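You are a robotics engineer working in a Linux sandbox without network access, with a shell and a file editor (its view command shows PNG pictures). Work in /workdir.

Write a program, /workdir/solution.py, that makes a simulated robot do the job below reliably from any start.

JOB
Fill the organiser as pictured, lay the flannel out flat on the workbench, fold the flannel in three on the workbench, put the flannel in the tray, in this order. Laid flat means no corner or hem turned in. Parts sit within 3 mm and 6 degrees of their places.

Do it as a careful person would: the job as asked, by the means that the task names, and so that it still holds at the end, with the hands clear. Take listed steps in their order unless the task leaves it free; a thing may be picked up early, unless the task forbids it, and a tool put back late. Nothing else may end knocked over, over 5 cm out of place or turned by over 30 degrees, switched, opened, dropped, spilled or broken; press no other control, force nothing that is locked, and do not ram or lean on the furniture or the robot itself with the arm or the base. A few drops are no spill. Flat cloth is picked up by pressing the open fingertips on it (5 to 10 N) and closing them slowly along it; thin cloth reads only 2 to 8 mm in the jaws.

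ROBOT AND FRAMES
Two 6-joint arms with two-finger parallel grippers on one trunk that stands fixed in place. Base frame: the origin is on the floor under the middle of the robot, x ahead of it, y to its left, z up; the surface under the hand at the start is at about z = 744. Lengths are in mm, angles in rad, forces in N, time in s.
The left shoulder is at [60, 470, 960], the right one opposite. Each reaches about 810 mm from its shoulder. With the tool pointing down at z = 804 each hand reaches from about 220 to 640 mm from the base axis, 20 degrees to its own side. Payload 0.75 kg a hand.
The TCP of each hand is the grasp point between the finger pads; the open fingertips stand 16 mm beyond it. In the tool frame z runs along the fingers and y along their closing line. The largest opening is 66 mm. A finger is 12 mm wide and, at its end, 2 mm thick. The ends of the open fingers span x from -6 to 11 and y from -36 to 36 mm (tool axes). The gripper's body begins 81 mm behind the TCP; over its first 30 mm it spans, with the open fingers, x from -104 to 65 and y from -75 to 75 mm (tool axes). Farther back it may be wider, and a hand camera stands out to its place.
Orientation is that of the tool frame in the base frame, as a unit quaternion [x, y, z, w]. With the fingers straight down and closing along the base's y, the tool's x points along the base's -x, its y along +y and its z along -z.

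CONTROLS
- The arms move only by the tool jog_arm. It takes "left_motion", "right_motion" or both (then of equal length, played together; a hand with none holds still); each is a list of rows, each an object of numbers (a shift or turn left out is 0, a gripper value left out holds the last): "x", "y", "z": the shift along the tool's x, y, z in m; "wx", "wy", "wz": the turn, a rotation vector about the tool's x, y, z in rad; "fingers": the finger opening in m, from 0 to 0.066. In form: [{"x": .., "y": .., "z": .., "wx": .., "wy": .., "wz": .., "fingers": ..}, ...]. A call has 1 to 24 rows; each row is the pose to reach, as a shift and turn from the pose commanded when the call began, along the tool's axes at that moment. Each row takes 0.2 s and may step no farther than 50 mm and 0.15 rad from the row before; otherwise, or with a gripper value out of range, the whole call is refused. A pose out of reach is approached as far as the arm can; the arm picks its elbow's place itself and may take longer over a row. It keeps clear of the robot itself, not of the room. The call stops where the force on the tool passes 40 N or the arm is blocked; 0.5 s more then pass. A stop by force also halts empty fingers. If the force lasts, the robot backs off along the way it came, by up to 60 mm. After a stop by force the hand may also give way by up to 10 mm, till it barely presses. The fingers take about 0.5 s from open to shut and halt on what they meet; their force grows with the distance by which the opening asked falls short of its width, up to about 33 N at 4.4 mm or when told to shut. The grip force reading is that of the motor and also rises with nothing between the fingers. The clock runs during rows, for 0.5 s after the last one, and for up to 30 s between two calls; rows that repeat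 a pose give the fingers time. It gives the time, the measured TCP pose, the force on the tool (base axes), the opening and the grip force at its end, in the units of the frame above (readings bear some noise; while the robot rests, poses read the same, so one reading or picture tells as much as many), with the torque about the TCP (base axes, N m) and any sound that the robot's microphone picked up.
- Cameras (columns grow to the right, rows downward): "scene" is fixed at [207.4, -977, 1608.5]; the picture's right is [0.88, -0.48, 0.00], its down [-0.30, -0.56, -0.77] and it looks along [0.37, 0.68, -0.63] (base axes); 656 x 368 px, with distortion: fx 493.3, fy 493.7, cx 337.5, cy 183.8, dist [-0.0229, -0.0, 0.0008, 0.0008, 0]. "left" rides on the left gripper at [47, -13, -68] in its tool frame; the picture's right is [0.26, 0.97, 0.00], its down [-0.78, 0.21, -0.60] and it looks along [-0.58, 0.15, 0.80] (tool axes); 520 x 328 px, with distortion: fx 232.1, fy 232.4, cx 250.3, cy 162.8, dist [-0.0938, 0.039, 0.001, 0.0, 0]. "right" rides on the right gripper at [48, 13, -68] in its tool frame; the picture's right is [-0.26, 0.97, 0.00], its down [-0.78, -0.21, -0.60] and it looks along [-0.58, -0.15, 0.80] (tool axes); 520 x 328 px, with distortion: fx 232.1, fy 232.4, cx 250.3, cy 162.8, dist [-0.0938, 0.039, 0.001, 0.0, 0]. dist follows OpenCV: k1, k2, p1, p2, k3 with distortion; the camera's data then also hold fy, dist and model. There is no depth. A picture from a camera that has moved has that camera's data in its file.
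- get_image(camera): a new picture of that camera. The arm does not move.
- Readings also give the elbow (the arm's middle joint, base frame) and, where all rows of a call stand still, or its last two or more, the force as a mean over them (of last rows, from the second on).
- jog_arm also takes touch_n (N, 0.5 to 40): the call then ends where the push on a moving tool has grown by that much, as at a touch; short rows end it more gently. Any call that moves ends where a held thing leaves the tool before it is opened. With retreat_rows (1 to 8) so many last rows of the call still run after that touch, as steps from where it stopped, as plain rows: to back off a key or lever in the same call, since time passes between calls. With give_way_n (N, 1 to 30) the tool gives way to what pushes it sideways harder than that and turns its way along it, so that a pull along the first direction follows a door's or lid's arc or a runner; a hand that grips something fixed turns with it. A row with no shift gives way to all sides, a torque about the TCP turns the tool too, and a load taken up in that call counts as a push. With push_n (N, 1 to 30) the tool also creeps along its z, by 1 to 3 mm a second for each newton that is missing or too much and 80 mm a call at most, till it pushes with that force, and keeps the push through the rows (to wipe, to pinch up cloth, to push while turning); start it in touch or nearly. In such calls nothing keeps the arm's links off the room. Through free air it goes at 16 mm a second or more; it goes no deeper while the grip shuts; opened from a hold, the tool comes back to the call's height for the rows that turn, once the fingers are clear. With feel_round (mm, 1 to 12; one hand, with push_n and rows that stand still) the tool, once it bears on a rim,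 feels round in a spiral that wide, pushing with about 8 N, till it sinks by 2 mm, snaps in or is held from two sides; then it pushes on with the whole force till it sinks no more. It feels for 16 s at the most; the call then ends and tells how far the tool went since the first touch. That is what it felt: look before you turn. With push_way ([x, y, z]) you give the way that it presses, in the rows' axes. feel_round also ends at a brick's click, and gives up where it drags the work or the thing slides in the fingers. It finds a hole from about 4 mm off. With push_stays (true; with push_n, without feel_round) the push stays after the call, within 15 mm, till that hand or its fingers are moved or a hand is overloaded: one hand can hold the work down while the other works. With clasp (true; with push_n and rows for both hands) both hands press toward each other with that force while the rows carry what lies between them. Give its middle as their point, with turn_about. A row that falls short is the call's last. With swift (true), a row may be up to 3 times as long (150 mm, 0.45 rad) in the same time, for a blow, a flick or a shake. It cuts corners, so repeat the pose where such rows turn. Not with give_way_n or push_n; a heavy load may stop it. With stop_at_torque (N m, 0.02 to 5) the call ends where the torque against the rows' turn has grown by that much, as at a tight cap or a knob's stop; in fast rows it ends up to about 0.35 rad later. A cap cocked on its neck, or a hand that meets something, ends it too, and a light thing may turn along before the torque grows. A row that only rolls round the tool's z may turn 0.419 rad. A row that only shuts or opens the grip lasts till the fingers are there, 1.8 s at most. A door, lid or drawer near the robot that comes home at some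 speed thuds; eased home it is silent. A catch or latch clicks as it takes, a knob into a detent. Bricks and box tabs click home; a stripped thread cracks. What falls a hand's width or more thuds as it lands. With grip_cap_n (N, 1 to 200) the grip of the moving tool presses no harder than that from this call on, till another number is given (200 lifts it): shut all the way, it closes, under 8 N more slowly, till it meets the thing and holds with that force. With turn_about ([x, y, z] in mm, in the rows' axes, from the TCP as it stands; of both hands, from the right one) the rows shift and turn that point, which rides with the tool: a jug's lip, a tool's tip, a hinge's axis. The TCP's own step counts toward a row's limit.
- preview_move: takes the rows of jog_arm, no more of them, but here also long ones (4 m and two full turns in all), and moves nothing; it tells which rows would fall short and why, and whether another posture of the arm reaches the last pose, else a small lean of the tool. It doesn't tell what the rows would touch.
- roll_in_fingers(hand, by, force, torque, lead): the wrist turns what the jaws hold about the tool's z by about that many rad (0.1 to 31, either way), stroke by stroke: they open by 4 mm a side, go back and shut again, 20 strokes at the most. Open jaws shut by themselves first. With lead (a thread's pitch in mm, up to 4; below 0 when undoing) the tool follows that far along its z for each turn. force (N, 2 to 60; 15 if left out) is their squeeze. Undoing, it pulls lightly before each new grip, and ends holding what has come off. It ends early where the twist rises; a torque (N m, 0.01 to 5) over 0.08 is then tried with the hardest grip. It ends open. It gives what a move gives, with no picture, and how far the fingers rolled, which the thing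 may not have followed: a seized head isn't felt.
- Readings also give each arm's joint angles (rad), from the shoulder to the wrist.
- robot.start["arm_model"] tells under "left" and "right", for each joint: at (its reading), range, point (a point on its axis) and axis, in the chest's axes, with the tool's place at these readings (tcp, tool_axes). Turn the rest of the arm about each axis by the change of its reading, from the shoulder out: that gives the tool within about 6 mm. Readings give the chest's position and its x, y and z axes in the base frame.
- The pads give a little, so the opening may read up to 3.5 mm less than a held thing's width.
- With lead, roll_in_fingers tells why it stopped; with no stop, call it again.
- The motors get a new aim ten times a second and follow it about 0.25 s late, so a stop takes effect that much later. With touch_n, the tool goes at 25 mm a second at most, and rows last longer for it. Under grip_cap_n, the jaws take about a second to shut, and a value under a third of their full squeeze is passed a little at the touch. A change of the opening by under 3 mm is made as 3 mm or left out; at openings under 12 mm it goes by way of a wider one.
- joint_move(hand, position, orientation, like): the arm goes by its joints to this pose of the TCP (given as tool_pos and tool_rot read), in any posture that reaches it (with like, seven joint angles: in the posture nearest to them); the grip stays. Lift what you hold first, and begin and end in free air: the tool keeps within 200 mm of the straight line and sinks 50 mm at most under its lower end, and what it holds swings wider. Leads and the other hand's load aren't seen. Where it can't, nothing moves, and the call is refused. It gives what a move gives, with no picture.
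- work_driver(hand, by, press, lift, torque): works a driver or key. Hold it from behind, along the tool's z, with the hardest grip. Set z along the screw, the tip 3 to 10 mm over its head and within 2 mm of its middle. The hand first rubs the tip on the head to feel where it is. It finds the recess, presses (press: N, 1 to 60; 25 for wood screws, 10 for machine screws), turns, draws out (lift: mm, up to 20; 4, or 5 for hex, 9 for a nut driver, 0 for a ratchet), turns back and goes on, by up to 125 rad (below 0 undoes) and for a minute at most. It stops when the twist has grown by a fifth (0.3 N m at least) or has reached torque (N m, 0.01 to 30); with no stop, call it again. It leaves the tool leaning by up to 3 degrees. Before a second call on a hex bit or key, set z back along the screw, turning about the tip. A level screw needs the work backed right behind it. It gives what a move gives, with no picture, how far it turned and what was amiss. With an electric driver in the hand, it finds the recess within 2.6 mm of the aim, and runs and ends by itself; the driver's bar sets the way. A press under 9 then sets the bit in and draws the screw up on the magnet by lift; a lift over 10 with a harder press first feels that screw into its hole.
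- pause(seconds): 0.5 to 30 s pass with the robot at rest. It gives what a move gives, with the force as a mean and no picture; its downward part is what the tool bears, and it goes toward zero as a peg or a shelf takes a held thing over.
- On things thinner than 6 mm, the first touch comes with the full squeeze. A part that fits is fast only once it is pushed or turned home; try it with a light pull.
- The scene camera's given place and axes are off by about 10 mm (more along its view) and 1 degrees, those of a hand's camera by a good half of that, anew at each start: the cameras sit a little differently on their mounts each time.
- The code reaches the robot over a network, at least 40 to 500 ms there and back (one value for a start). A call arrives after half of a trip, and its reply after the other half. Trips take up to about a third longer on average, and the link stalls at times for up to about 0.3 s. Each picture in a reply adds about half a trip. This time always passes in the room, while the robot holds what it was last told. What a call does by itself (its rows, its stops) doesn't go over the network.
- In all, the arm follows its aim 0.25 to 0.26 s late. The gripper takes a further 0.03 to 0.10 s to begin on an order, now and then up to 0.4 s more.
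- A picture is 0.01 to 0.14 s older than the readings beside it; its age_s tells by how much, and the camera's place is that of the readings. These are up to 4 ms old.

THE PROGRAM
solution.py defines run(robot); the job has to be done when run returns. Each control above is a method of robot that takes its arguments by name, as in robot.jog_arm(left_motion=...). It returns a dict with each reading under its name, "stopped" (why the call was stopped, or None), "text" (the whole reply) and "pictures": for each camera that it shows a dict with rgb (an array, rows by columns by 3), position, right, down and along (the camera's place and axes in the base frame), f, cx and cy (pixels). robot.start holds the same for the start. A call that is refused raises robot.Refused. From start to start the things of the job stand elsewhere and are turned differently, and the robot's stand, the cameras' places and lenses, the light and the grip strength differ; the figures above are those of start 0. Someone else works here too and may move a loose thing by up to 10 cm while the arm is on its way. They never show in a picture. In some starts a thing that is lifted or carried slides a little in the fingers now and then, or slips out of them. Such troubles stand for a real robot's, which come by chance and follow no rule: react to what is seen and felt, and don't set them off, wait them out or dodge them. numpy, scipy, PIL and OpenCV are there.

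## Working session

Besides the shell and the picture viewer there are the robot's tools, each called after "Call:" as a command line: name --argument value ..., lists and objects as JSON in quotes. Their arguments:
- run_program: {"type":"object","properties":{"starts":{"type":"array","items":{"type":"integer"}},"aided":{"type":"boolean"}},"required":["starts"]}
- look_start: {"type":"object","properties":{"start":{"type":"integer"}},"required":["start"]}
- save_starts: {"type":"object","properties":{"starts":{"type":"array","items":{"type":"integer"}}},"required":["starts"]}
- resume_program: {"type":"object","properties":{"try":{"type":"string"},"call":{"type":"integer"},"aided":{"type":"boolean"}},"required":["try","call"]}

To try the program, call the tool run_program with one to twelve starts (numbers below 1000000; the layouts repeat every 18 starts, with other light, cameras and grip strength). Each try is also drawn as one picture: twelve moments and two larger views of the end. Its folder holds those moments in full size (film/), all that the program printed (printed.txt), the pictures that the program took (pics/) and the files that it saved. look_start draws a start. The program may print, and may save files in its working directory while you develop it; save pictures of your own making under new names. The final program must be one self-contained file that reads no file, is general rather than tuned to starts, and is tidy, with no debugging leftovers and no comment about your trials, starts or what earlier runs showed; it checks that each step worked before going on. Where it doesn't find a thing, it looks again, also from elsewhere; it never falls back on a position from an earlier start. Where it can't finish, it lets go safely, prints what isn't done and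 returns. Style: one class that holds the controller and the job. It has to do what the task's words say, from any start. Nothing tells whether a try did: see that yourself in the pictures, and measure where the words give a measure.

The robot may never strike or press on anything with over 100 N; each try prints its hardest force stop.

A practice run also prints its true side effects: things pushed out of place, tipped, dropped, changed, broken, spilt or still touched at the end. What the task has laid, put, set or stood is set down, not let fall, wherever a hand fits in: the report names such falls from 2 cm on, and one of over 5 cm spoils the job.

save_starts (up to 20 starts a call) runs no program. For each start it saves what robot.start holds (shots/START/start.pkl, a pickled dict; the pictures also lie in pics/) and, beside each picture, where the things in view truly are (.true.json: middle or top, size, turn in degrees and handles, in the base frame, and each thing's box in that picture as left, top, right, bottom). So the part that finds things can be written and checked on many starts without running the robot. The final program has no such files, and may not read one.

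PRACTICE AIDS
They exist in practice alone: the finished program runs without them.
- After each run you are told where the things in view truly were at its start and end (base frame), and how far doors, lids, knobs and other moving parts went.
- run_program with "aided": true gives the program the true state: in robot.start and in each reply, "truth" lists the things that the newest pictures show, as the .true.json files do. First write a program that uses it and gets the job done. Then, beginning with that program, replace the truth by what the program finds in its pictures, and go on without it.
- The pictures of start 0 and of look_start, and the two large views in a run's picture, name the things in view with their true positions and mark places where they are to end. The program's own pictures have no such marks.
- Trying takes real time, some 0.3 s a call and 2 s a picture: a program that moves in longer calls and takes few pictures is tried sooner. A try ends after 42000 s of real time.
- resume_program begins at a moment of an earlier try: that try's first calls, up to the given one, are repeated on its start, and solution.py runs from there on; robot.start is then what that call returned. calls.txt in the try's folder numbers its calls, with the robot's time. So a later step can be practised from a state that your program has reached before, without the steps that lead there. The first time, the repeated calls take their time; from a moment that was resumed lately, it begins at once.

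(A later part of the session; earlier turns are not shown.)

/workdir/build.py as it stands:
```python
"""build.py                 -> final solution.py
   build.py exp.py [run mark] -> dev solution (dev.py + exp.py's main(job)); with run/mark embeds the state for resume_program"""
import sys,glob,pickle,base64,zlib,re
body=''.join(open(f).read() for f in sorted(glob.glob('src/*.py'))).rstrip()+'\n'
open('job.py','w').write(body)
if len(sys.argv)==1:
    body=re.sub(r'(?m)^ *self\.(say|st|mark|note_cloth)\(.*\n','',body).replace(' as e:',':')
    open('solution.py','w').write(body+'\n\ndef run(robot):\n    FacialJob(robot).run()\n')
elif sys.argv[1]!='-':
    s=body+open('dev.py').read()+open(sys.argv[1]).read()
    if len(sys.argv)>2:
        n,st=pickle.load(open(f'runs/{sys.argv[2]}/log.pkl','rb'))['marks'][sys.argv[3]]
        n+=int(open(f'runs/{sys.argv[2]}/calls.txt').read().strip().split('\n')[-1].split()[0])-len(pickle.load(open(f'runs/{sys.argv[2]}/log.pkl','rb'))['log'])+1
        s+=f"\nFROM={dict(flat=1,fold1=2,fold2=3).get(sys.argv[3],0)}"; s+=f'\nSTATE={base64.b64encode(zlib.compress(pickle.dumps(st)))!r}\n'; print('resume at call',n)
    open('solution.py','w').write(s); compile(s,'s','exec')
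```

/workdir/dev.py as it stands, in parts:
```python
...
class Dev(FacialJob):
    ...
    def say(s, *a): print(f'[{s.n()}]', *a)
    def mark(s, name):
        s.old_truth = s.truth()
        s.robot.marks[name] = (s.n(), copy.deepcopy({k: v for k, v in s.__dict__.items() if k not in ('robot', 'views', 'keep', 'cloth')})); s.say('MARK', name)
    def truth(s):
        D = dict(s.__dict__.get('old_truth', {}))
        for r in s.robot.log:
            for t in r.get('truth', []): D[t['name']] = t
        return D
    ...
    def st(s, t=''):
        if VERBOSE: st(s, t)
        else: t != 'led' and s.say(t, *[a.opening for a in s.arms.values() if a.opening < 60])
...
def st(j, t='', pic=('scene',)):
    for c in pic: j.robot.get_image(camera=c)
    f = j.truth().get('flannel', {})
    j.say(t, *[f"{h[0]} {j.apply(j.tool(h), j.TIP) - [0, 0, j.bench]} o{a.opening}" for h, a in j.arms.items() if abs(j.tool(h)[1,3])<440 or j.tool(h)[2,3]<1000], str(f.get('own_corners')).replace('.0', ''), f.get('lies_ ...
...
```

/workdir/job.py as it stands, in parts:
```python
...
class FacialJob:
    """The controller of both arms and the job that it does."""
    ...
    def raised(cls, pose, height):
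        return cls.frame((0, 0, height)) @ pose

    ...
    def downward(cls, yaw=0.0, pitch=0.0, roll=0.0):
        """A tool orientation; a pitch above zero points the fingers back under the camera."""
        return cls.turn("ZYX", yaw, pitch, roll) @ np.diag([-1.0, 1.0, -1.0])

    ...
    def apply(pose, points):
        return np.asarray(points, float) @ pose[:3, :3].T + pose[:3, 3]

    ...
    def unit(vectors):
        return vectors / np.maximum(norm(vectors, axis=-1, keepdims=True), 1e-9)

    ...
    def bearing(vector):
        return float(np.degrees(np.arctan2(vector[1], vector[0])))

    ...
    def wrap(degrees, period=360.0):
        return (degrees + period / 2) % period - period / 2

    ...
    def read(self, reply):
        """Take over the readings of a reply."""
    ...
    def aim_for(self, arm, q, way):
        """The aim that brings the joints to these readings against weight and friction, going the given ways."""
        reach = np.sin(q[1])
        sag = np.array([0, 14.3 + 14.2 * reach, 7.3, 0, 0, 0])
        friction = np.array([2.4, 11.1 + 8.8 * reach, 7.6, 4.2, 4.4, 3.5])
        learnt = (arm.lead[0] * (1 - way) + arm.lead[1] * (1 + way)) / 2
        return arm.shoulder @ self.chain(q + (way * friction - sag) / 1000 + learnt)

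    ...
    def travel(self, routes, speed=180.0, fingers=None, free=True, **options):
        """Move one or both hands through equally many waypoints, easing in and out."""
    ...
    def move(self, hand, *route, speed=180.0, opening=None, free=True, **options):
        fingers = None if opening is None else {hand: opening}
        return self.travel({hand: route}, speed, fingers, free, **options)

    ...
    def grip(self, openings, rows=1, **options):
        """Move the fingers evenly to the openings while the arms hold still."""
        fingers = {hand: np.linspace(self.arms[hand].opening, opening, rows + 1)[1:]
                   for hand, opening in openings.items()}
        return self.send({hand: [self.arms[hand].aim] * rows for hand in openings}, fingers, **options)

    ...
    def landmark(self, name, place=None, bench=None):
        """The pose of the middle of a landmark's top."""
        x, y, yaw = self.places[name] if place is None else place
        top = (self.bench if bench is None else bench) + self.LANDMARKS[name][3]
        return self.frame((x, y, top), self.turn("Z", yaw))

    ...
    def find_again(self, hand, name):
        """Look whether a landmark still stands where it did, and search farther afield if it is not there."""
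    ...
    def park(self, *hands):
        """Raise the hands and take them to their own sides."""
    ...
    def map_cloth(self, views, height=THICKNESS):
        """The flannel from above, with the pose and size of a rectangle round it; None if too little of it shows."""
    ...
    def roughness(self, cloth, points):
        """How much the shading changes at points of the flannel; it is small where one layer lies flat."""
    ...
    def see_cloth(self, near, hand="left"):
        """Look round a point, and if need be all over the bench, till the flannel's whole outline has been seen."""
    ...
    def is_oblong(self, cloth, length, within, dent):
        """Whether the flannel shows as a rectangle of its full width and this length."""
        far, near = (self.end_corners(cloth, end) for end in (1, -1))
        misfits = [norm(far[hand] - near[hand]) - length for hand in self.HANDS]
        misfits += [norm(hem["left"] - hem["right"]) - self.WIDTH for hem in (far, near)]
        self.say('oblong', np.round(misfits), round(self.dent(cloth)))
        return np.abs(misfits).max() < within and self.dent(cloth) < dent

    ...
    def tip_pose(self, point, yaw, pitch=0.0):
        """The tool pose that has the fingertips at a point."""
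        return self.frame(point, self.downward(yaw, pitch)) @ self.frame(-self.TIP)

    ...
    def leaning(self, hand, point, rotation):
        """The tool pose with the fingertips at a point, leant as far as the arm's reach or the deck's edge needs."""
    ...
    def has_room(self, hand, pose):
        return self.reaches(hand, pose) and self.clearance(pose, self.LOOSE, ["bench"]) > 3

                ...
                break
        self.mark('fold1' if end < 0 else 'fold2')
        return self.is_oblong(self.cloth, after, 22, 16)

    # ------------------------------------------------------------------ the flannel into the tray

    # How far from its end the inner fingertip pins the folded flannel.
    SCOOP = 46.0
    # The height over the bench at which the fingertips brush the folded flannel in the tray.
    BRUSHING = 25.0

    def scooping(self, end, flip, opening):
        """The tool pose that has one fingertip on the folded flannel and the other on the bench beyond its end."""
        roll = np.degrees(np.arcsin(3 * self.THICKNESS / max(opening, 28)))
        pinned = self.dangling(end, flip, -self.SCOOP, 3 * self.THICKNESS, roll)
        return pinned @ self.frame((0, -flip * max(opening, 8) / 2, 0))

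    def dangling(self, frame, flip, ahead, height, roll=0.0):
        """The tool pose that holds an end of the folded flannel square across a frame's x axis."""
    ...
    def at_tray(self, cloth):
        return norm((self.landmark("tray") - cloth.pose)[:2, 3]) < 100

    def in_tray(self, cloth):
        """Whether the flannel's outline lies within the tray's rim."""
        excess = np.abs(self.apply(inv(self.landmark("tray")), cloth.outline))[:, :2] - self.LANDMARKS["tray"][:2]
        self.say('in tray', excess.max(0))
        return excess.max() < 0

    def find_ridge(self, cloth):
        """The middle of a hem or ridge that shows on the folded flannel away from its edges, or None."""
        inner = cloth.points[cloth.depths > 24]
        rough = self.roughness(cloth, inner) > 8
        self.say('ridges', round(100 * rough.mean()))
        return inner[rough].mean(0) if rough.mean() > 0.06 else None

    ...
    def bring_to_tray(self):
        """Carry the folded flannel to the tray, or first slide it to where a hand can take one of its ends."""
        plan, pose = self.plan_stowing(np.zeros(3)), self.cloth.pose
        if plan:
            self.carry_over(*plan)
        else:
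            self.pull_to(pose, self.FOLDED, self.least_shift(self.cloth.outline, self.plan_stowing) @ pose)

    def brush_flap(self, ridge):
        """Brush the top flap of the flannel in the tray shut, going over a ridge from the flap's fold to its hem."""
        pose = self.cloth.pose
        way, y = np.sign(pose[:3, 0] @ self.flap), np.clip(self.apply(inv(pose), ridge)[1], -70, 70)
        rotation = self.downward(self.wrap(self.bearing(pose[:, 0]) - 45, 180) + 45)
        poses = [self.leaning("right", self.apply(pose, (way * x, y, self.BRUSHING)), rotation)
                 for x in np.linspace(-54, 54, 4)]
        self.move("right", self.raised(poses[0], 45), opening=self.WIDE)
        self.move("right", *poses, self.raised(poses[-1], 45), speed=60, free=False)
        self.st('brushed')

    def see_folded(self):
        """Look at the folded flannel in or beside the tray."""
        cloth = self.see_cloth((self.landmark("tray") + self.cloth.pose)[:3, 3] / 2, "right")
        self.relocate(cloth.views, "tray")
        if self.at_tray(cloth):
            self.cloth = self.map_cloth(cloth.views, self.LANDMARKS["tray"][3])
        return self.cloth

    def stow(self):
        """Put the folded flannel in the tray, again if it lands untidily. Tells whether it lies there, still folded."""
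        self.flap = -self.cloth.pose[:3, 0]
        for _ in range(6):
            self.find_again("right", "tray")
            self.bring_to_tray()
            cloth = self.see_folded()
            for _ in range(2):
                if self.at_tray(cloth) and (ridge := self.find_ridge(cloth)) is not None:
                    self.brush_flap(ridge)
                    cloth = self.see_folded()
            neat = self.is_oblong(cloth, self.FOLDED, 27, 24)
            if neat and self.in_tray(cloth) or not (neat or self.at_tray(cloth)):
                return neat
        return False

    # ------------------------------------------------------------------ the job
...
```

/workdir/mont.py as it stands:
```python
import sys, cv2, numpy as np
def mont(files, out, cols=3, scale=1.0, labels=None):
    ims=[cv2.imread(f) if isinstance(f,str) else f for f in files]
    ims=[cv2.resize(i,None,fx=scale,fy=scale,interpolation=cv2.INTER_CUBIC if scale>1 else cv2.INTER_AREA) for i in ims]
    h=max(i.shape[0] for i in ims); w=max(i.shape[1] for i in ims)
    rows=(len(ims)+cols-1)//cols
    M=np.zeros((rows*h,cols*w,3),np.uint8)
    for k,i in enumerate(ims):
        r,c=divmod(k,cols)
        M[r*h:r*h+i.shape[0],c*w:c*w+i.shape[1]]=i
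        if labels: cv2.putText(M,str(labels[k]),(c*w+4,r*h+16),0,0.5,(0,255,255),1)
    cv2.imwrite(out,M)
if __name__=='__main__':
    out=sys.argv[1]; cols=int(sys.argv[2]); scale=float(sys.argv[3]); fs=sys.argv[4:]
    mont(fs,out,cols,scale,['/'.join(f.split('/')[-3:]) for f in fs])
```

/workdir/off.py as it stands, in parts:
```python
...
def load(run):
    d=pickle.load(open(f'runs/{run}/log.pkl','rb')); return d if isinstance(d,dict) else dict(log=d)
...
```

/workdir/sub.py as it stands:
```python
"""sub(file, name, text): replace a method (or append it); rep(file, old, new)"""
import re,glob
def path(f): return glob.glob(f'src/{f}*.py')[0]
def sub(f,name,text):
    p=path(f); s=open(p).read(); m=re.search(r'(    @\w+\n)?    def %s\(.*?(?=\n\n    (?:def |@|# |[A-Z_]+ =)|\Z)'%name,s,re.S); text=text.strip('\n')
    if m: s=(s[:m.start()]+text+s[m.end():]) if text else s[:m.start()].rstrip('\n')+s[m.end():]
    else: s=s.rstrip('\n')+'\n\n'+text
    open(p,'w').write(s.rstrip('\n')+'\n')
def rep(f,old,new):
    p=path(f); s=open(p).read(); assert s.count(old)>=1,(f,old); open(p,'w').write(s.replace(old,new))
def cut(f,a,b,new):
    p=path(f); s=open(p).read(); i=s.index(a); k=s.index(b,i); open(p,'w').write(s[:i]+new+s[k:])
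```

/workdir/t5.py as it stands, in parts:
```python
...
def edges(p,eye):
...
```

View /workdir/tmp/fl.png

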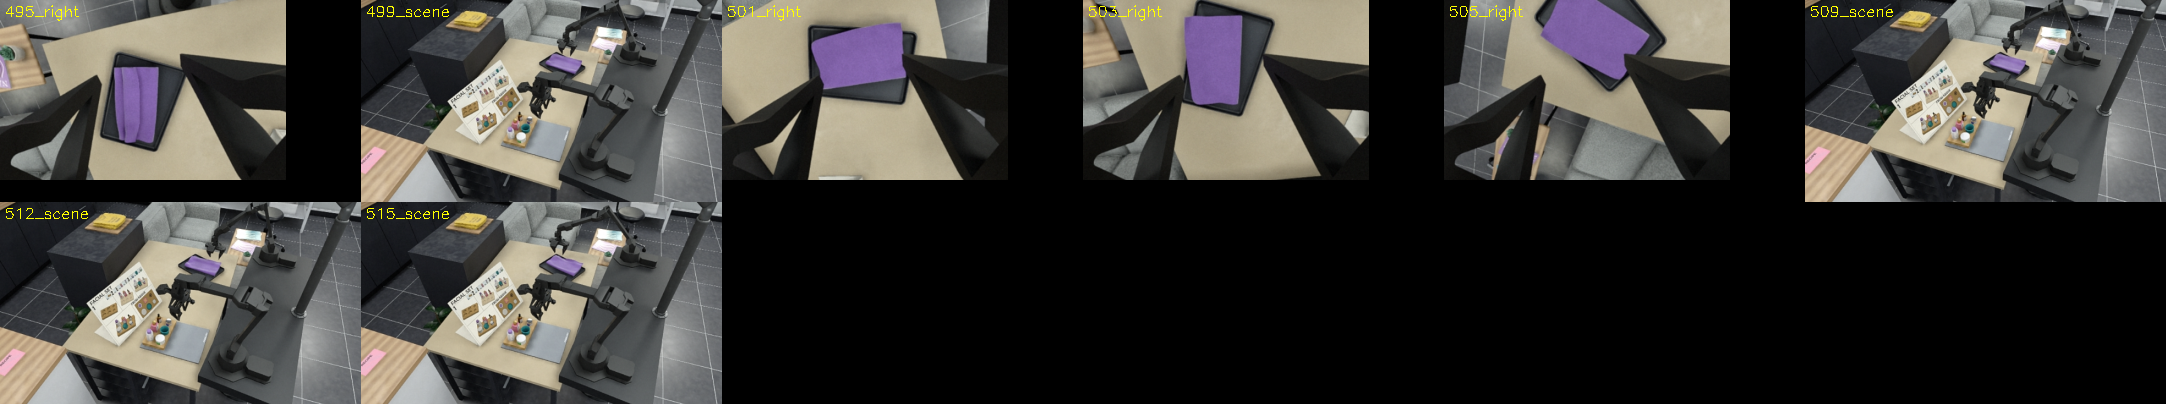

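```bash
cd /workdir && python3 - <<'E'
from sub import *
rep('85_tray','''    # The height over the bench at which the fingertips brush the folded flannel in the tray.
    BRUSHING = 25.0
''','''    # The heights at which the fingertips just brush the folded flannel, and of the tray's floor.
    BRUSHING, TRAY_FLOOR = 21.0, 4.0
''')
sub('85_tray','find_ridge','''    def is_smooth(self, cloth):
        """Whether no hem or ridge shows on the folded flannel, away from its edges."""
        self.say('ridges', round(100 * np.mean(self.roughness(cloth, cloth.points[cloth.depths > cloth.depths.max() / 2]) > 8)))
        return np.mean(self.roughness(cloth, cloth.points[cloth.depths > cloth.depths.max() / 2]) > 8) < 0.05
''')
sub('85_tray','brush_flap','''    def brush_flap(self):
        """Brush across the folded flannel toward the hem of its top flap, which shuts a flap that has turned back."""
        pose = self.raised(self.cloth.pose, self.BRUSHING + self.TRAY_FLOOR * self.at_tray(self.cloth))
        way = pose[:3, 0] * np.sign(pose[:3, 0] @ self.flap)
        rotation = self.downward(self.wrap(self.bearing(way) - 45, 180) + 45)
        poses = [self.leaning("right", pose[:3, 3] + way * along, rotation) for along in np.linspace(-54, 54, 4)]
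        poses = [self.raised(pose, abs(pose[2, 1]) * self.WIDE / 2) for pose in poses]
        if all(self.has_room("right", pose) for pose in poses):
            self.move("right", self.raised(poses[0], 120), self.raised(poses[0], 40), opening=self.WIDE)
            self.move("right", *poses, self.raised(poses[-1], 60), speed=60, free=False)
            self.st('brushed')
''')
sub('85_tray','stow','''    def stow(self):
        """Put the folded flannel in the tray, again if it lands untidily. Tells whether it lies there, still folded."""
        cloth, self.flap = self.cloth, -self.cloth.pose[:3, 0]
        for attempt in itertools.count():
            if not self.is_smooth(cloth) and (self.in_tray(cloth) or not self.at_tray(cloth)):
                self.brush_flap()
                cloth = self.see_folded()
            neat = self.is_oblong(cloth, self.FOLDED, 27, 24) and self.is_smooth(cloth)
            if neat and self.in_tray(cloth):
                return True
            if attempt == 6 or not (neat or self.at_tray(cloth)):
                return False
            self.find_again("right", "tray")
            self.bring_to_tray()
            cloth = self.see_folded()
''')
E
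python3 build.py -; cat > t42.py <<'E'
from off import *
import glob
j=FacialJob.__new__(FacialJob); j.say=lambda *a:None
for kind,H in (('f2',3),('tray',18.5)):
    o=[]
    for p in sorted(glob.glob(f'tmp/cl/{kind}_*')):
        run,n,k,V,b,f=pickle.load(open(p,'rb')); j.bench=b
        res=[]
        for W in ([V,V[:2],V[:3]] if '199' in run else [V]):
            c=j.map_cloth(W,H); r=j.roughness(c,c.points[c.depths>c.depths.max()/2]); res.append(f'{100*(r>8).mean():.1f}/{np.percentile(r,95):.1f}')
        o.append(run[9:]+':'+','.join(res))
    print(kind,*o)
E
python3 t42.py; grep -n "" runs/054_start199/calls.txt | sed -n 388,420p | cut -d: -f2 | tr '\n' ';'
```

```text
f2 105:0.7/3.9 77:0.0/3.4 83:0.2/3.0 85:1.3/4.8 86:0.0/2.8 89:1.0/4.5 90:0.0/2.5 92:0.0/2.0 96:0.0/2.2 99:0.0/3.8 101:0.0/2.0 109:0.0/2.1 111:0.0/2.2 112:0.0/2.0 115:0.0/2.6 118:0.0/2.2 120:0.6/4.1 124:0.1/3.0 116:0.0/2.2 126:0.1/4.0 128:0.0/2.6 131:0.0/2.7 132:0.0/2.4 134:0.0/2.9 135:0.0/2.2 139:0.0/3.0 140:0.0/2.1 141:0.0/2.5 143:0.0/3.0
tray 105:0.0/3.8 77:0.0/2.5 77:0.0/2.4 83:0.0/2.6 83:0.0/3.8 85:1.0/5.7 85:0.2/3.4 86:0.0/2.4 89:0.0/2.7 90:0.0/2.5 90:0.0/2.2 92:0.0/2.1 96:0.0/2.0 96:0.0/2.3 99:0.0/2.1 101:0.0/2.2 109:0.0/1.8 111:0.0/2.0 112:0.0/2.1 115:0.0/3.0 118:0.0/2.2 120:0.0/2.6 124:0.0/2.1 116:0.0/2.2 126:0.0/1.9 128:0.0/2.3 131:0.0/3.0 131:0.0/2.2 132:0.0/2.4 132:0.0/2.6 134:0.0/2.2 135:0.0/2.1 139:0.0/2.5 140:0.0/2.0 141:0.0/2.7 143:0.0/2.9 199:20.0/14.6,18.9/14.1,20.0/14.7
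388 733.0 s jog_arm;389 733.2 s get_image;390 736.5 s jog_arm;391 736.7 s get_image;392 741.4 s jog_arm;393 741.6 s get_image;394 746.1 s jog_arm;395 746.3 s get_image;396 749.4 s jog_arm;397 754.1 s jog_arm;398 754.2 s get_image;399 757.5 s jog_arm;400 757.7 s get_image;401 760.9 s jog_arm;402 761.1 s get_image;403 763.0 s jog_arm;404 764.8 s jog_arm;405 766.1 s jog_arm;406 774.7 s jog_arm;407 776.4 s jog_arm;408 779.0 s jog_arm;409 781.5 s jog_arm;410 785.0 s jog_arm;411 785.2 s get_image;412 786.2 s jog_arm;413 789.8 s jog_arm;414 793.7 s jog_arm;415 796.6 s jog_arm;416 798.5 s jog_arm;417 799.6 s jog_arm;418 803.0 s jog_arm;419 807.5 s jog_arm;420 807.7 s get_image;
```

```bash
cd /workdir && cat > e18.py <<'E'
def flapcheck(j):
    c=np.array(j.truth()['flannel']['own_corners']); j.say('flap',j.flap,'true',j.unit(c[2:].mean(0)-c[:2].mean(0)))
def main(j):
    j.read(j.robot.start)
    for a in j.arms.values(): a.aim = j.aim_for(a, a.q, 0); a.aim_unsure = True
    if j.robot.start['time_s']>800:
        j.cloth=SimpleNamespace(pose=j.landmark('tray')); j.see_folded()
    else:
        pose=j.see_cloth(j.lane[:3,3]).pose
        def both(x,z): return {h:[j.tip_pose(j.apply(pose,(x,s*90,z)),j.bearing(pose[:,0]),-8)] for h,s in j.SIDE.items()}
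        j.travel(both(-100,120),150,dict.fromkeys(j.HANDS,40))
        for x,z in [(-100,17),(-60,17),(-30,22),(-5,30),(22,34),(22,100)]: j.travel(both(x,z),50,free=False)
        j.grip(dict.fromkeys(j.HANDS,66)); j.park(*j.HANDS); j.see_cloth(j.lane[:3,3])
    j.say('stowed',j.stow()); flapcheck(j); j.mark('x')
E
python3 build.py e18.py 055_start199 s
```

```text
resume at call 36
```

Call:
resume_program --try "054_start199" --call 433 --aided true

```text
start 199: the program ran to its end; ended at 961 s after 52 calls; force stops 0; side effects: none; picture: runs/059_start199/film.png
truly, at the start (base frame, mm): cleanser bottle middle [361.0, 408.0, 786.0], turned -180.0 degrees; rose toner flask middle [303.0, 448.0, 784.0], turned -5.0 degrees; serum dropper bottle middle [351.0, 550.0, 747.0], turned -175.0 degrees; clay mask pot middle [282.0, 377.0, 765.0], turned -84.0 degrees; mask mixing cup middle [265.0, 289.0, 763.0], turned -88.0 degrees; eye balm pot middle [244.0, 469.0, 763.0], turned 108.0 degrees; flannel middle [467.0, 99.0, 751.0], its own corners [[495.0, 8.0, 737.0], [482.0, 79.0, 737.0], [492.0, 285.0, 745.0], [614.0, 74.0, 738.0]], 41% lying open; workbench top [622.0, 66.0, 734.0], turned -84.0 degrees; facial kit board middle [397.0, 389.0, 738.0], turned -84.0 degrees; facial organiser middle [491.0, 399.0, 755.0], turned -84.0 degrees; tray middle [507.0, -285.0, 744.0], turned -109.0 degrees; facial leaflet middle [730.0, 348.0, 866.0], turned -97.0 degrees
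truly, at the end (base frame, mm): cleanser bottle middle [515.0, 468.0, 796.0], turned -82.0 degrees; rose toner flask middle [521.0, 402.0, 794.0], turned -82.0 degrees; serum dropper bottle middle [529.0, 336.0, 791.0], turned -83.0 degrees; clay mask pot middle [454.0, 461.0, 775.0], turned -82.0 degrees; mask mixing cup middle [462.0, 395.0, 773.0], turned 160.0 degrees; eye balm pot middle [469.0, 330.0, 773.0], turned -82.0 degrees; flannel middle [504.0, -265.0, 748.0], its own corners [[636.0, -245.0, 748.0], [395.0, -199.0, 750.0], [369.0, -313.0, 766.0], [602.0, -359.0, 741.0]], 39% lying open; workbench top [622.0, 66.0, 734.0], turned -84.0 degrees; cloth tray top [509.0, -284.0, 738.0], turned -109.0 degrees; facial kit board middle [397.0, 389.0, 738.0], turned -84.0 degrees; facial organiser middle [491.0, 399.0, 755.0], turned -84.0 degrees; tray middle [509.0, -284.0, 744.0], turned -109.0 degrees
```

Call:
resume_program --try "054_start199" --call 396 --aided true

```text
start 199: the program ran to its end; ended at 949 s after 88 calls; force stops 0; side effects: none; picture: runs/060_start199/film.png
truly, at the start (base frame, mm): cleanser bottle middle [361.0, 408.0, 786.0], turned -180.0 degrees; rose toner flask middle [303.0, 448.0, 784.0], turned -5.0 degrees; serum dropper bottle middle [351.0, 550.0, 747.0], turned -175.0 degrees; clay mask pot middle [282.0, 377.0, 765.0], turned -84.0 degrees; mask mixing cup middle [265.0, 289.0, 763.0], turned -88.0 degrees; eye balm pot middle [244.0, 469.0, 763.0], turned 108.0 degrees; flannel middle [467.0, 99.0, 751.0], its own corners [[495.0, 8.0, 737.0], [482.0, 79.0, 737.0], [492.0, 285.0, 745.0], [614.0, 74.0, 738.0]], 41% lying open; workbench top [622.0, 66.0, 734.0], turned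 -84.0 degrees; facial kit board middle [397.0, 389.0, 738.0], turned -84.0 degrees; facial organiser middle [491.0, 399.0, 755.0], turned -84.0 degrees; tray middle [507.0, -285.0, 744.0], turned -109.0 degrees; facial leaflet middle [730.0, 348.0, 866.0], turned -97.0 degrees
truly, at the end (base frame, mm): cleanser bottle middle [515.0, 468.0, 796.0], turned -82.0 degrees; rose toner flask middle [521.0, 402.0, 794.0], turned -82.0 degrees; serum dropper bottle middle [529.0, 336.0, 791.0], turned -83.0 degrees; clay mask pot middle [454.0, 461.0, 775.0], turned -82.0 degrees; mask mixing cup middle [462.0, 395.0, 773.0], turned 160.0 degrees; eye balm pot middle [469.0, 330.0, 773.0], turned -82.0 degrees; flannel middle [510.0, -277.0, 748.0], its own corners [[645.0, -285.0, 749.0], [424.0, -187.0, 747.0], [366.0, -299.0, 751.0], [589.0, -385.0, 750.0]], 39% lying open; workbench top [622.0, 66.0, 734.0], turned -84.0 degrees; cloth tray top [507.0, -285.0, 738.0], turned -109.0 degrees; facial kit board middle [397.0, 389.0, 738.0], turned -84.0 degrees; facial organiser middle [491.0, 399.0, 755.0], turned -84.0 degrees; tray middle [507.0, -285.0, 744.0], turned -109.0 degrees
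```

```bash
cd /workdir && cut -c1-200 runs/059_start199/out.txt; echo; cut -c1-200 runs/060_start199/out.txt; python3 - <<'E'
import glob
from mont import mont
fs=sorted(glob.glob('runs/059_start199/pics/*.png'))[-6:]+sorted(glob.glob('runs/060_start199/pics/*.png'))[-18:]
mont(fs,'tmp/fl.png',6,0.5,[f[5:8]+' '+f.split('/')[-1][:3] for f in fs])
E
```

```text
[12] cloth 5 0.36 [ 499.5 -290.    86.2] [136. 270.] [[40, -128, 17], [44, 104, 13], [2, 115, 24], [4, -122, 39]] 0.32 47
[12] ridges 20
[12] in tray [-11.7  -6. ]
[14] brushed
[21] cloth 3 0.44 [ 501.9 -305.7   86. ] [162. 275.] [[54, -124, 17], [55, 110, 13], [-63, 115, 42], [-59, -124, 21]] 0.39 44
[21] oblong [15. 17. 10. 14.] 15
[21] ridges 0
[21] in tray [-6.9 18.7]
[25] stow right [ 372.4 -295.8  176.1] -1 180
[27] drift [ 6. -2. -0.] 0.98
[29] pressed 6.6
[30] pressed 0.2
[31] scooped 8.9
[52] cloth 4 0.43 [ 505.3 -265.9   79.8] [159. 277.] [[52, -128, 14], [52, 118, 16], [-65, 122, 32], [-66, -116, 7]] 0.39 34
[52] ridges 0
[52] oblong [17. 15. 12. 12.] 14
[52] ridges 0
[52] in tray [-8.  -6.2]
[52] stowed True
[52] flap [-0.3 -0.9 -0. ] true [-0.3 -1.   0. ]
[52] MARK x

[11] cloth 4 0.38 [364.9  19.1  -5.8] [148. 257.] [[51, -121, 11], [58, 110, 9], [-69, 121, 18], [-63, -116, 20]] 0.38 27
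[28] cloth 3 0.37 [372.  17.   0.] [148. 258.] [[50, -122, 11], [59, 108, 9], [-70, 119, 16], [-61, -115, 8]] 0.37 25
[28] ridges 0
[28] oblong [10.  1.  9. 11.] 8
[28] ridges 0
[28] in tray [175.3 278. ]
[32] stow right [ 374.5 -109.   -90. ] 1 0
[34] drift [-0. -0. -0.] 0.99
[36] pressed 2.5
[37] pressed -0.2
[38] scooped 7.8
[61] cloth 5 0.42 [ 506.7 -299.5   81. ] [160. 276.] [[53, -120, 17], [58, 113, 13], [-61, 120, 36], [-56, -118, 13]] 0.38 38
[61] ridges 0
[61] oblong [17. 11. 13. 11.] 15
[61] ridges 0
[61] in tray [-14.5   1.6]
[65] stow right [ 376.1 -275.4  170.1] -1 180
[67] drift [ 5. -3. -0.] 0.97
[69] pressed 6.4
[70] pressed 0.1
[71] scooped 12.9
[88] cloth 2 0.44 [ 507.6 -275.9   68.4] [160. 277.] [[51, -133, 15], [58, 109, 13], [-67, 120, 17], [-63, -118, 16]] 0.39 33
[88] ridges 0
[88] oblong [10. 16. 16. 20.] 17
[88] ridges 0
[88] in tray [-13.6 -21.9]
[88] stowed True
[88] flap [-0.5 -0.9 -0. ] true [-0.5 -0.9  0. ]
[88] MARK x
```

View /workdir/tmp/fl.png

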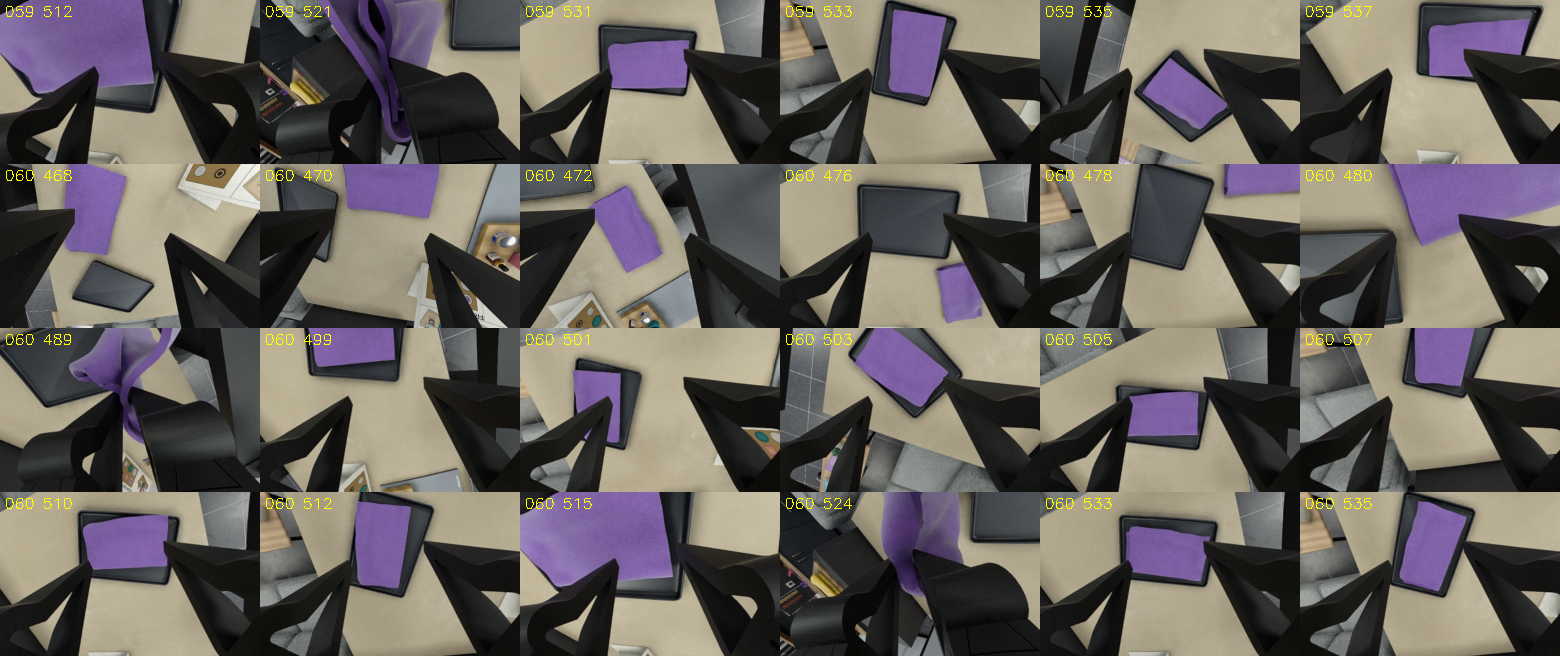

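```bash
cd /workdir && python3 - <<'E'
s=open('e18.py').read()
s=s.replace("j.bearing(pose[:,0]),-8)","j.bearing(pose[:,0]),-25)").replace("[(-100,17),(-60,17),(-30,22),(-5,30),(22,34),(22,100)]","[(-92,9),(-66,9),(-52,16),(-30,24),(-5,30),(25,32),(25,100)]").replace("both(-100,120)","both(-85,120)").replace("s*90,z","s*95,z")
s=s.replace("j.park(*j.HANDS); j.see_cloth(j.lane[:3,3])","j.park(*j.HANDS)\n        if j.is_smooth(j.see_cloth(j.lane[:3,3])):\n            j.flap=-j.cloth.pose[:3,0]; j.brush_flap(); j.see_folded(); return")
open('e18.py','w').write(s)
E
python3 build.py e18.py 055_start199 s
```

```text
resume at call 36
```

Call:
resume_program --try "054_start199" --call 396 --aided true

```text
start 199: the program ran to its end; ended at 855 s after 48 calls; force stops 0; side effects: none; picture: runs/061_start199/film.png
truly, at the start (base frame, mm): cleanser bottle middle [361.0, 408.0, 786.0], turned -180.0 degrees; rose toner flask middle [303.0, 448.0, 784.0], turned -5.0 degrees; serum dropper bottle middle [351.0, 550.0, 747.0], turned -175.0 degrees; clay mask pot middle [282.0, 377.0, 765.0], turned -84.0 degrees; mask mixing cup middle [265.0, 289.0, 763.0], turned -88.0 degrees; eye balm pot middle [244.0, 469.0, 763.0], turned 108.0 degrees; flannel middle [467.0, 99.0, 751.0], its own corners [[495.0, 8.0, 737.0], [482.0, 79.0, 737.0], [492.0, 285.0, 745.0], [614.0, 74.0, 738.0]], 41% lying open; workbench top [622.0, 66.0, 734.0], turned -84.0 degrees; facial kit board middle [397.0, 389.0, 738.0], turned -84.0 degrees; facial organiser middle [491.0, 399.0, 755.0], turned -84.0 degrees; tray middle [507.0, -285.0, 744.0], turned -109.0 degrees; facial leaflet middle [730.0, 348.0, 866.0], turned -97.0 degrees
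truly, at the end (base frame, mm): cleanser bottle middle [515.0, 468.0, 796.0], turned -82.0 degrees; rose toner flask middle [521.0, 402.0, 794.0], turned -82.0 degrees; serum dropper bottle middle [529.0, 336.0, 791.0], turned -83.0 degrees; clay mask pot middle [454.0, 461.0, 775.0], turned -82.0 degrees; mask mixing cup middle [462.0, 395.0, 773.0], turned 160.0 degrees; eye balm pot middle [469.0, 330.0, 773.0], turned -82.0 degrees; flannel middle [372.0, 12.0, 744.0], its own corners [[429.0, -108.0, 748.0], [421.0, 124.0, 745.0], [292.0, 128.0, 754.0], [313.0, -108.0, 737.0]], 38% lying open; workbench top [622.0, 66.0, 734.0], turned -84.0 degrees; cloth tray top [507.0, -285.0, 738.0], turned -109.0 degrees; facial kit board middle [397.0, 389.0, 738.0], turned -84.0 degrees; facial organiser middle [491.0, 399.0, 755.0], turned -84.0 degrees; tray middle [507.0, -285.0, 744.0], turned -109.0 degrees
```

```bash
cd /workdir && cut -c1-200 runs/061_start199/out.txt | grep -v -e pressed -e drift; python3 - <<'E'
import glob
from mont import mont
fs=sorted(glob.glob('runs/061_start199/pics/*.png')); fs=[f for f in fs if int(f.split('/')[-1][:3])>462][:18]
mont(fs,'tmp/fl.png',6,0.5,[f[5:8]+' '+f.split('/')[-1][:3] for f in fs])
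E
```

```text
[11] cloth 4 0.38 [364.7  19.3  -5.8] [149. 258.] [[51, -121, 11], [59, 110, 9], [-68, 120, 18], [-63, -116, 20]] 0.38 27
   [call 14] REACH (row 9: the arm would meet the robot's body; short by 7.0 mm and 0.0 rad
   [call 24] REACH (row 13: the arm is stretched; short by 12.0 mm and 0.035 rad
[31] cloth 3 0.37 [380.2  17.    4.4] [147. 257.] [[52, -124, 11], [58, 108, 10], [-72, 115, 15], [-57, -114, 10]] 0.37 25
[31] ridges 0
[33] brushed
[48] cloth 7 0.39 [365.   19.5   2.6] [148. 264.] [[61, -125, 14], [61, 107, 11], [-68, 116, 20], [-55, -121, 3]] 0.38 27
```

View /workdir/tmp/fl.png

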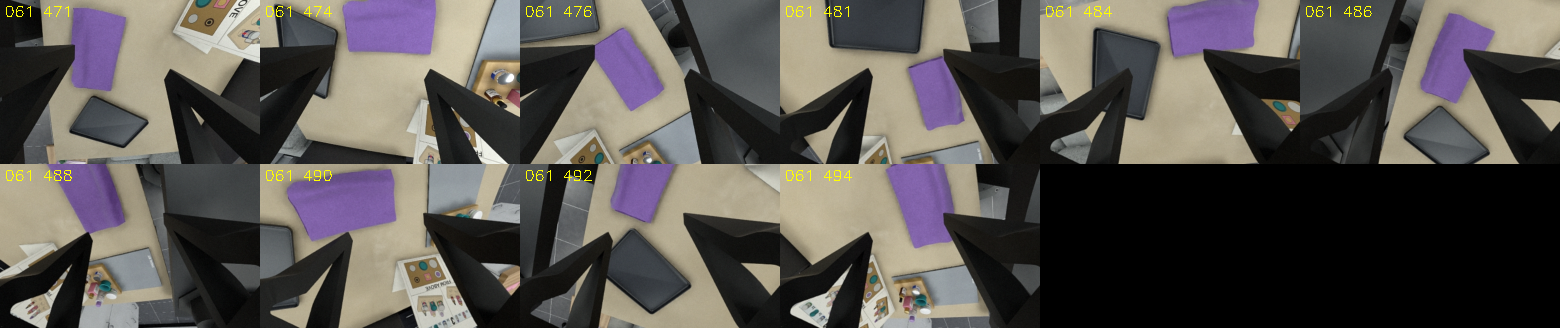

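```bash
cd /workdir && python3 build.py && cat > ck.py <<'E'
"""ck.py RUN: per try, from the program's own pictures: filled organiser, flat, fold 1, fold 2, tray"""
import sys,glob,cv2,json,numpy as np
from mont import mont
def purple(im):
    b,g,r=[im[...,k].astype(float) for k in range(3)]
    return cv2.morphologyEx(((b>g*1.25)&(r>g*1.05)&(b>60)).astype(np.uint8),cv2.MORPH_OPEN,np.ones((5,5)))
def info(f):
    im=cv2.imread(f); m=purple(im).astype(int); J=json.load(open(f[:-3]+'json'))
    return dict(f=f,n=int(f.split('/')[-1].split('_')[0]),left='left' in f,im=im,m=m,z=J['position'][2])
def best(P):
    return max(P,key=lambda p:-(p['m'][0].sum()+p['m'][:,0].sum()+p['m'][:,-1].sum())-0.3*(cv2.dilate(p['m'].astype(np.uint8),np.ones((7,7)))*(p['im'].max(2)<45))[135:].sum()*p['left']-(not p['left'])*p['m'][150:].sum()/100)
ims=[];lab=[]
for d in sorted(sum([glob.glob(f'runs/{r}*') for r in sys.argv[1:]],[]),key=lambda d:int(d.split('start')[1])):
    fs=sorted(glob.glob(d+'/pics/*t.png'),key=lambda f:int(f.split('/')[-1].split('_')[0]))
    P=[info(f) for f in fs[20:]]
    pairs=[k for k in range(len(P)-1) if P[k]['left'] and not P[k+1]['left'] and P[k+1]['n']==P[k]['n']+1]
    def before(k):
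        Q=[]
        while P[k-1]['left'] and P[k-1]['z']>1010 and len(Q)<6: k-=1; Q.append(P[k])
        return best(Q)
    org=[p for p in P[:pairs[0]] if p['z']<1010 and p['m'].mean()<0.12][-1]
    k=pairs[-1]+2
    while P[k]['left']: k+=1
    t=len(P)
    while P[t-1]['n']-P[t-2]['n']<4: t-=1
    for p in (org,before(pairs[-2]),before(pairs[-1]),before(k),best(P[t-1:])):
        ims.append(p['im'][:290,60:460]); lab.append(f"{d.split('start')[1]} #{p['n']}")
    print(d,'two-hand pinches',len(pairs))
mont(ims,'tmp/fl.png',5,0.62,lab)
E
python3 ck.py 054; grep -h -v -E 's (jog_arm|get_image|preview_move|joint_move)$' runs/054*/calls.txt /dev/null -H | cut -c1-170
```

```text
runs/054_start180 two-hand pinches 3
runs/054_start199 two-hand pinches 3
runs/054_start218 two-hand pinches 3
runs/054_start237 two-hand pinches 3
runs/054_start256 two-hand pinches 3
runs/054_start275 two-hand pinches 3
runs/054_start294 two-hand pinches 3
runs/054_start313 two-hand pinches 3
runs/054_start332 two-hand pinches 3
```

View /workdir/tmp/fl.png

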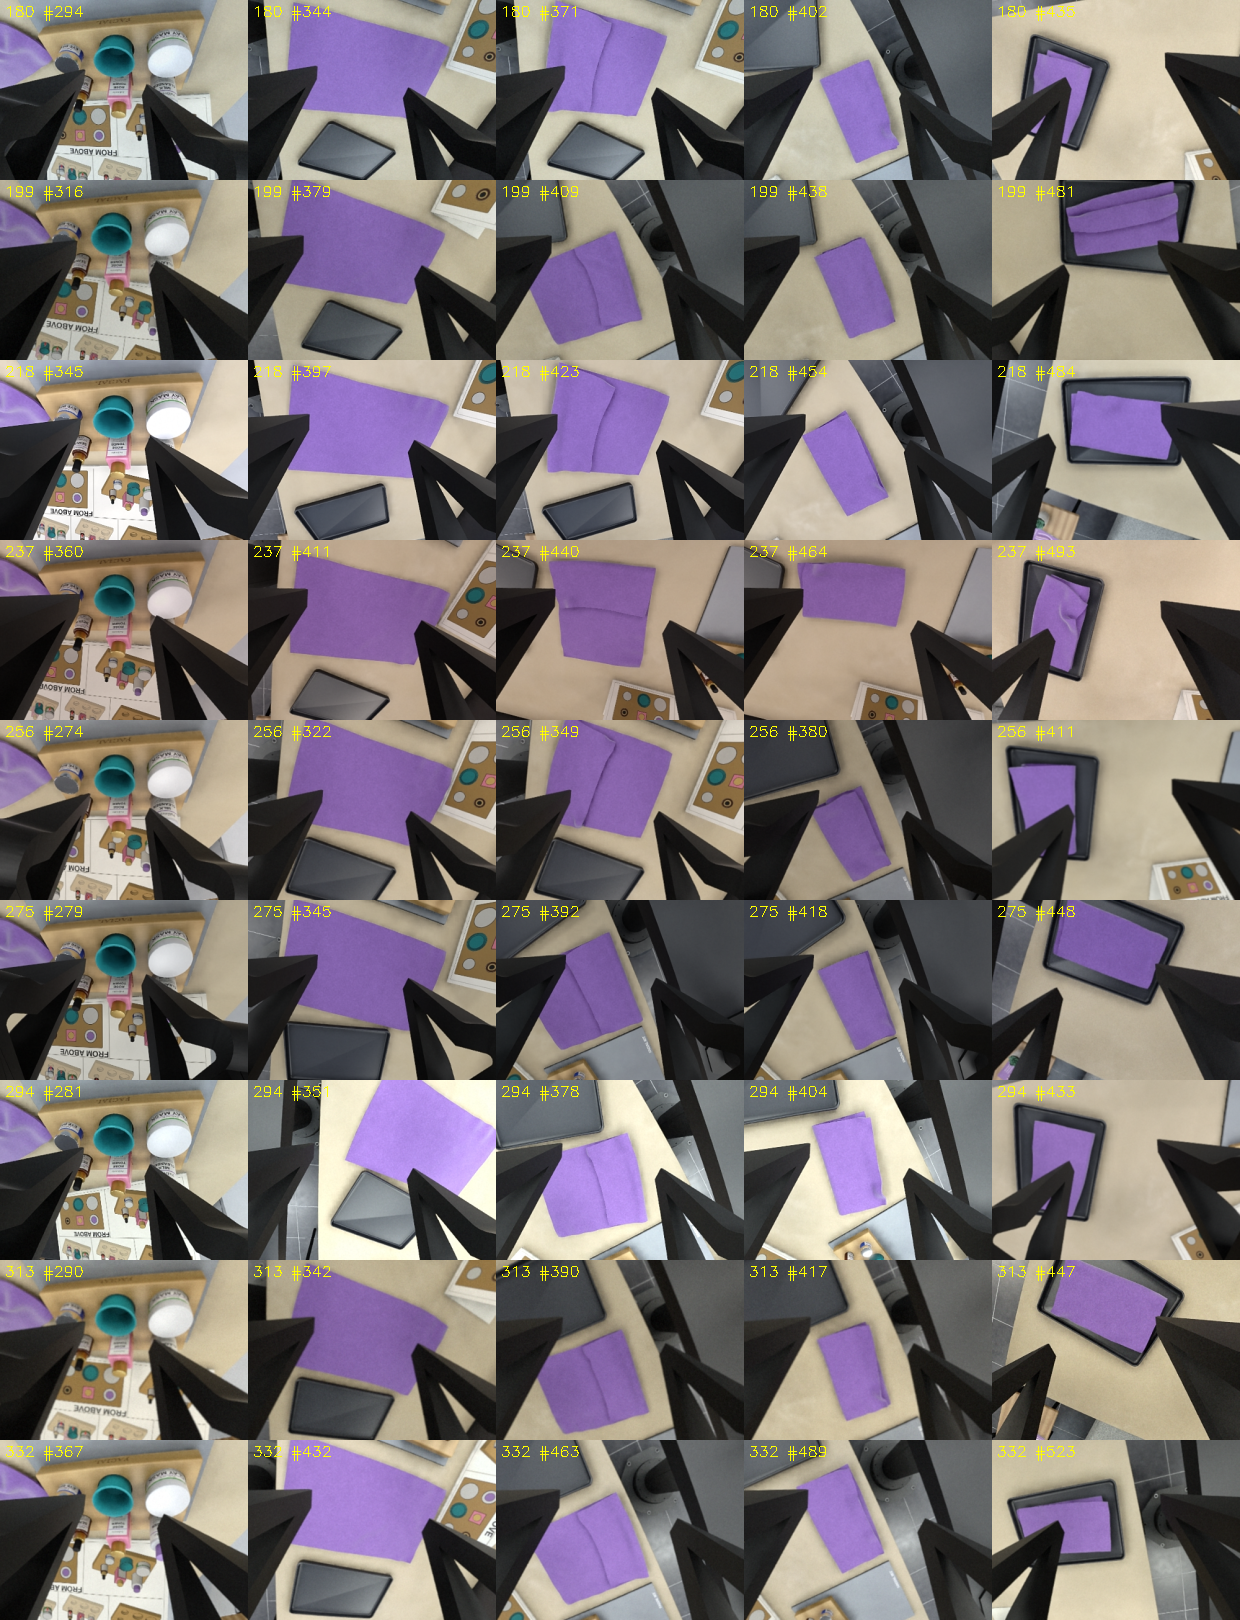

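```bash
cd /workdir && ls runs/054_start237/pics/*.png | sed 's/.*\///' | awk -F_ '$1>400' | tr '\n' ' '; python3 - <<'E'
import cv2,glob
from mont import mont
def g(r,n): return cv2.imread(glob.glob(f'runs/054_start{r}/pics/{n}_*.png')[0])
d=[(237,411),(237,413),(237,415),(237,438),(237,442),(256,349)]
ims=[g(*a)[20:300,90:460] for a in d]
mont(ims,'tmp/fl.png',3,1.5,d)
E
```

```text
411_left.png 413_left.png 415_left.png 420_left.png 421_right.png 438_left.png 440_left.png 443_left.png 444_right.png 462_left.png 464_left.png 467_right.png 469_right.png 471_right.png 482_right.png 491_right.png 493_right.png 495_right.png 497_right.png 499_right.png Traceback (most recent call last):
  File "<stdin>", line 5, in <module>
  File "<stdin>", line 3, in g
IndexError: list index out of range
```

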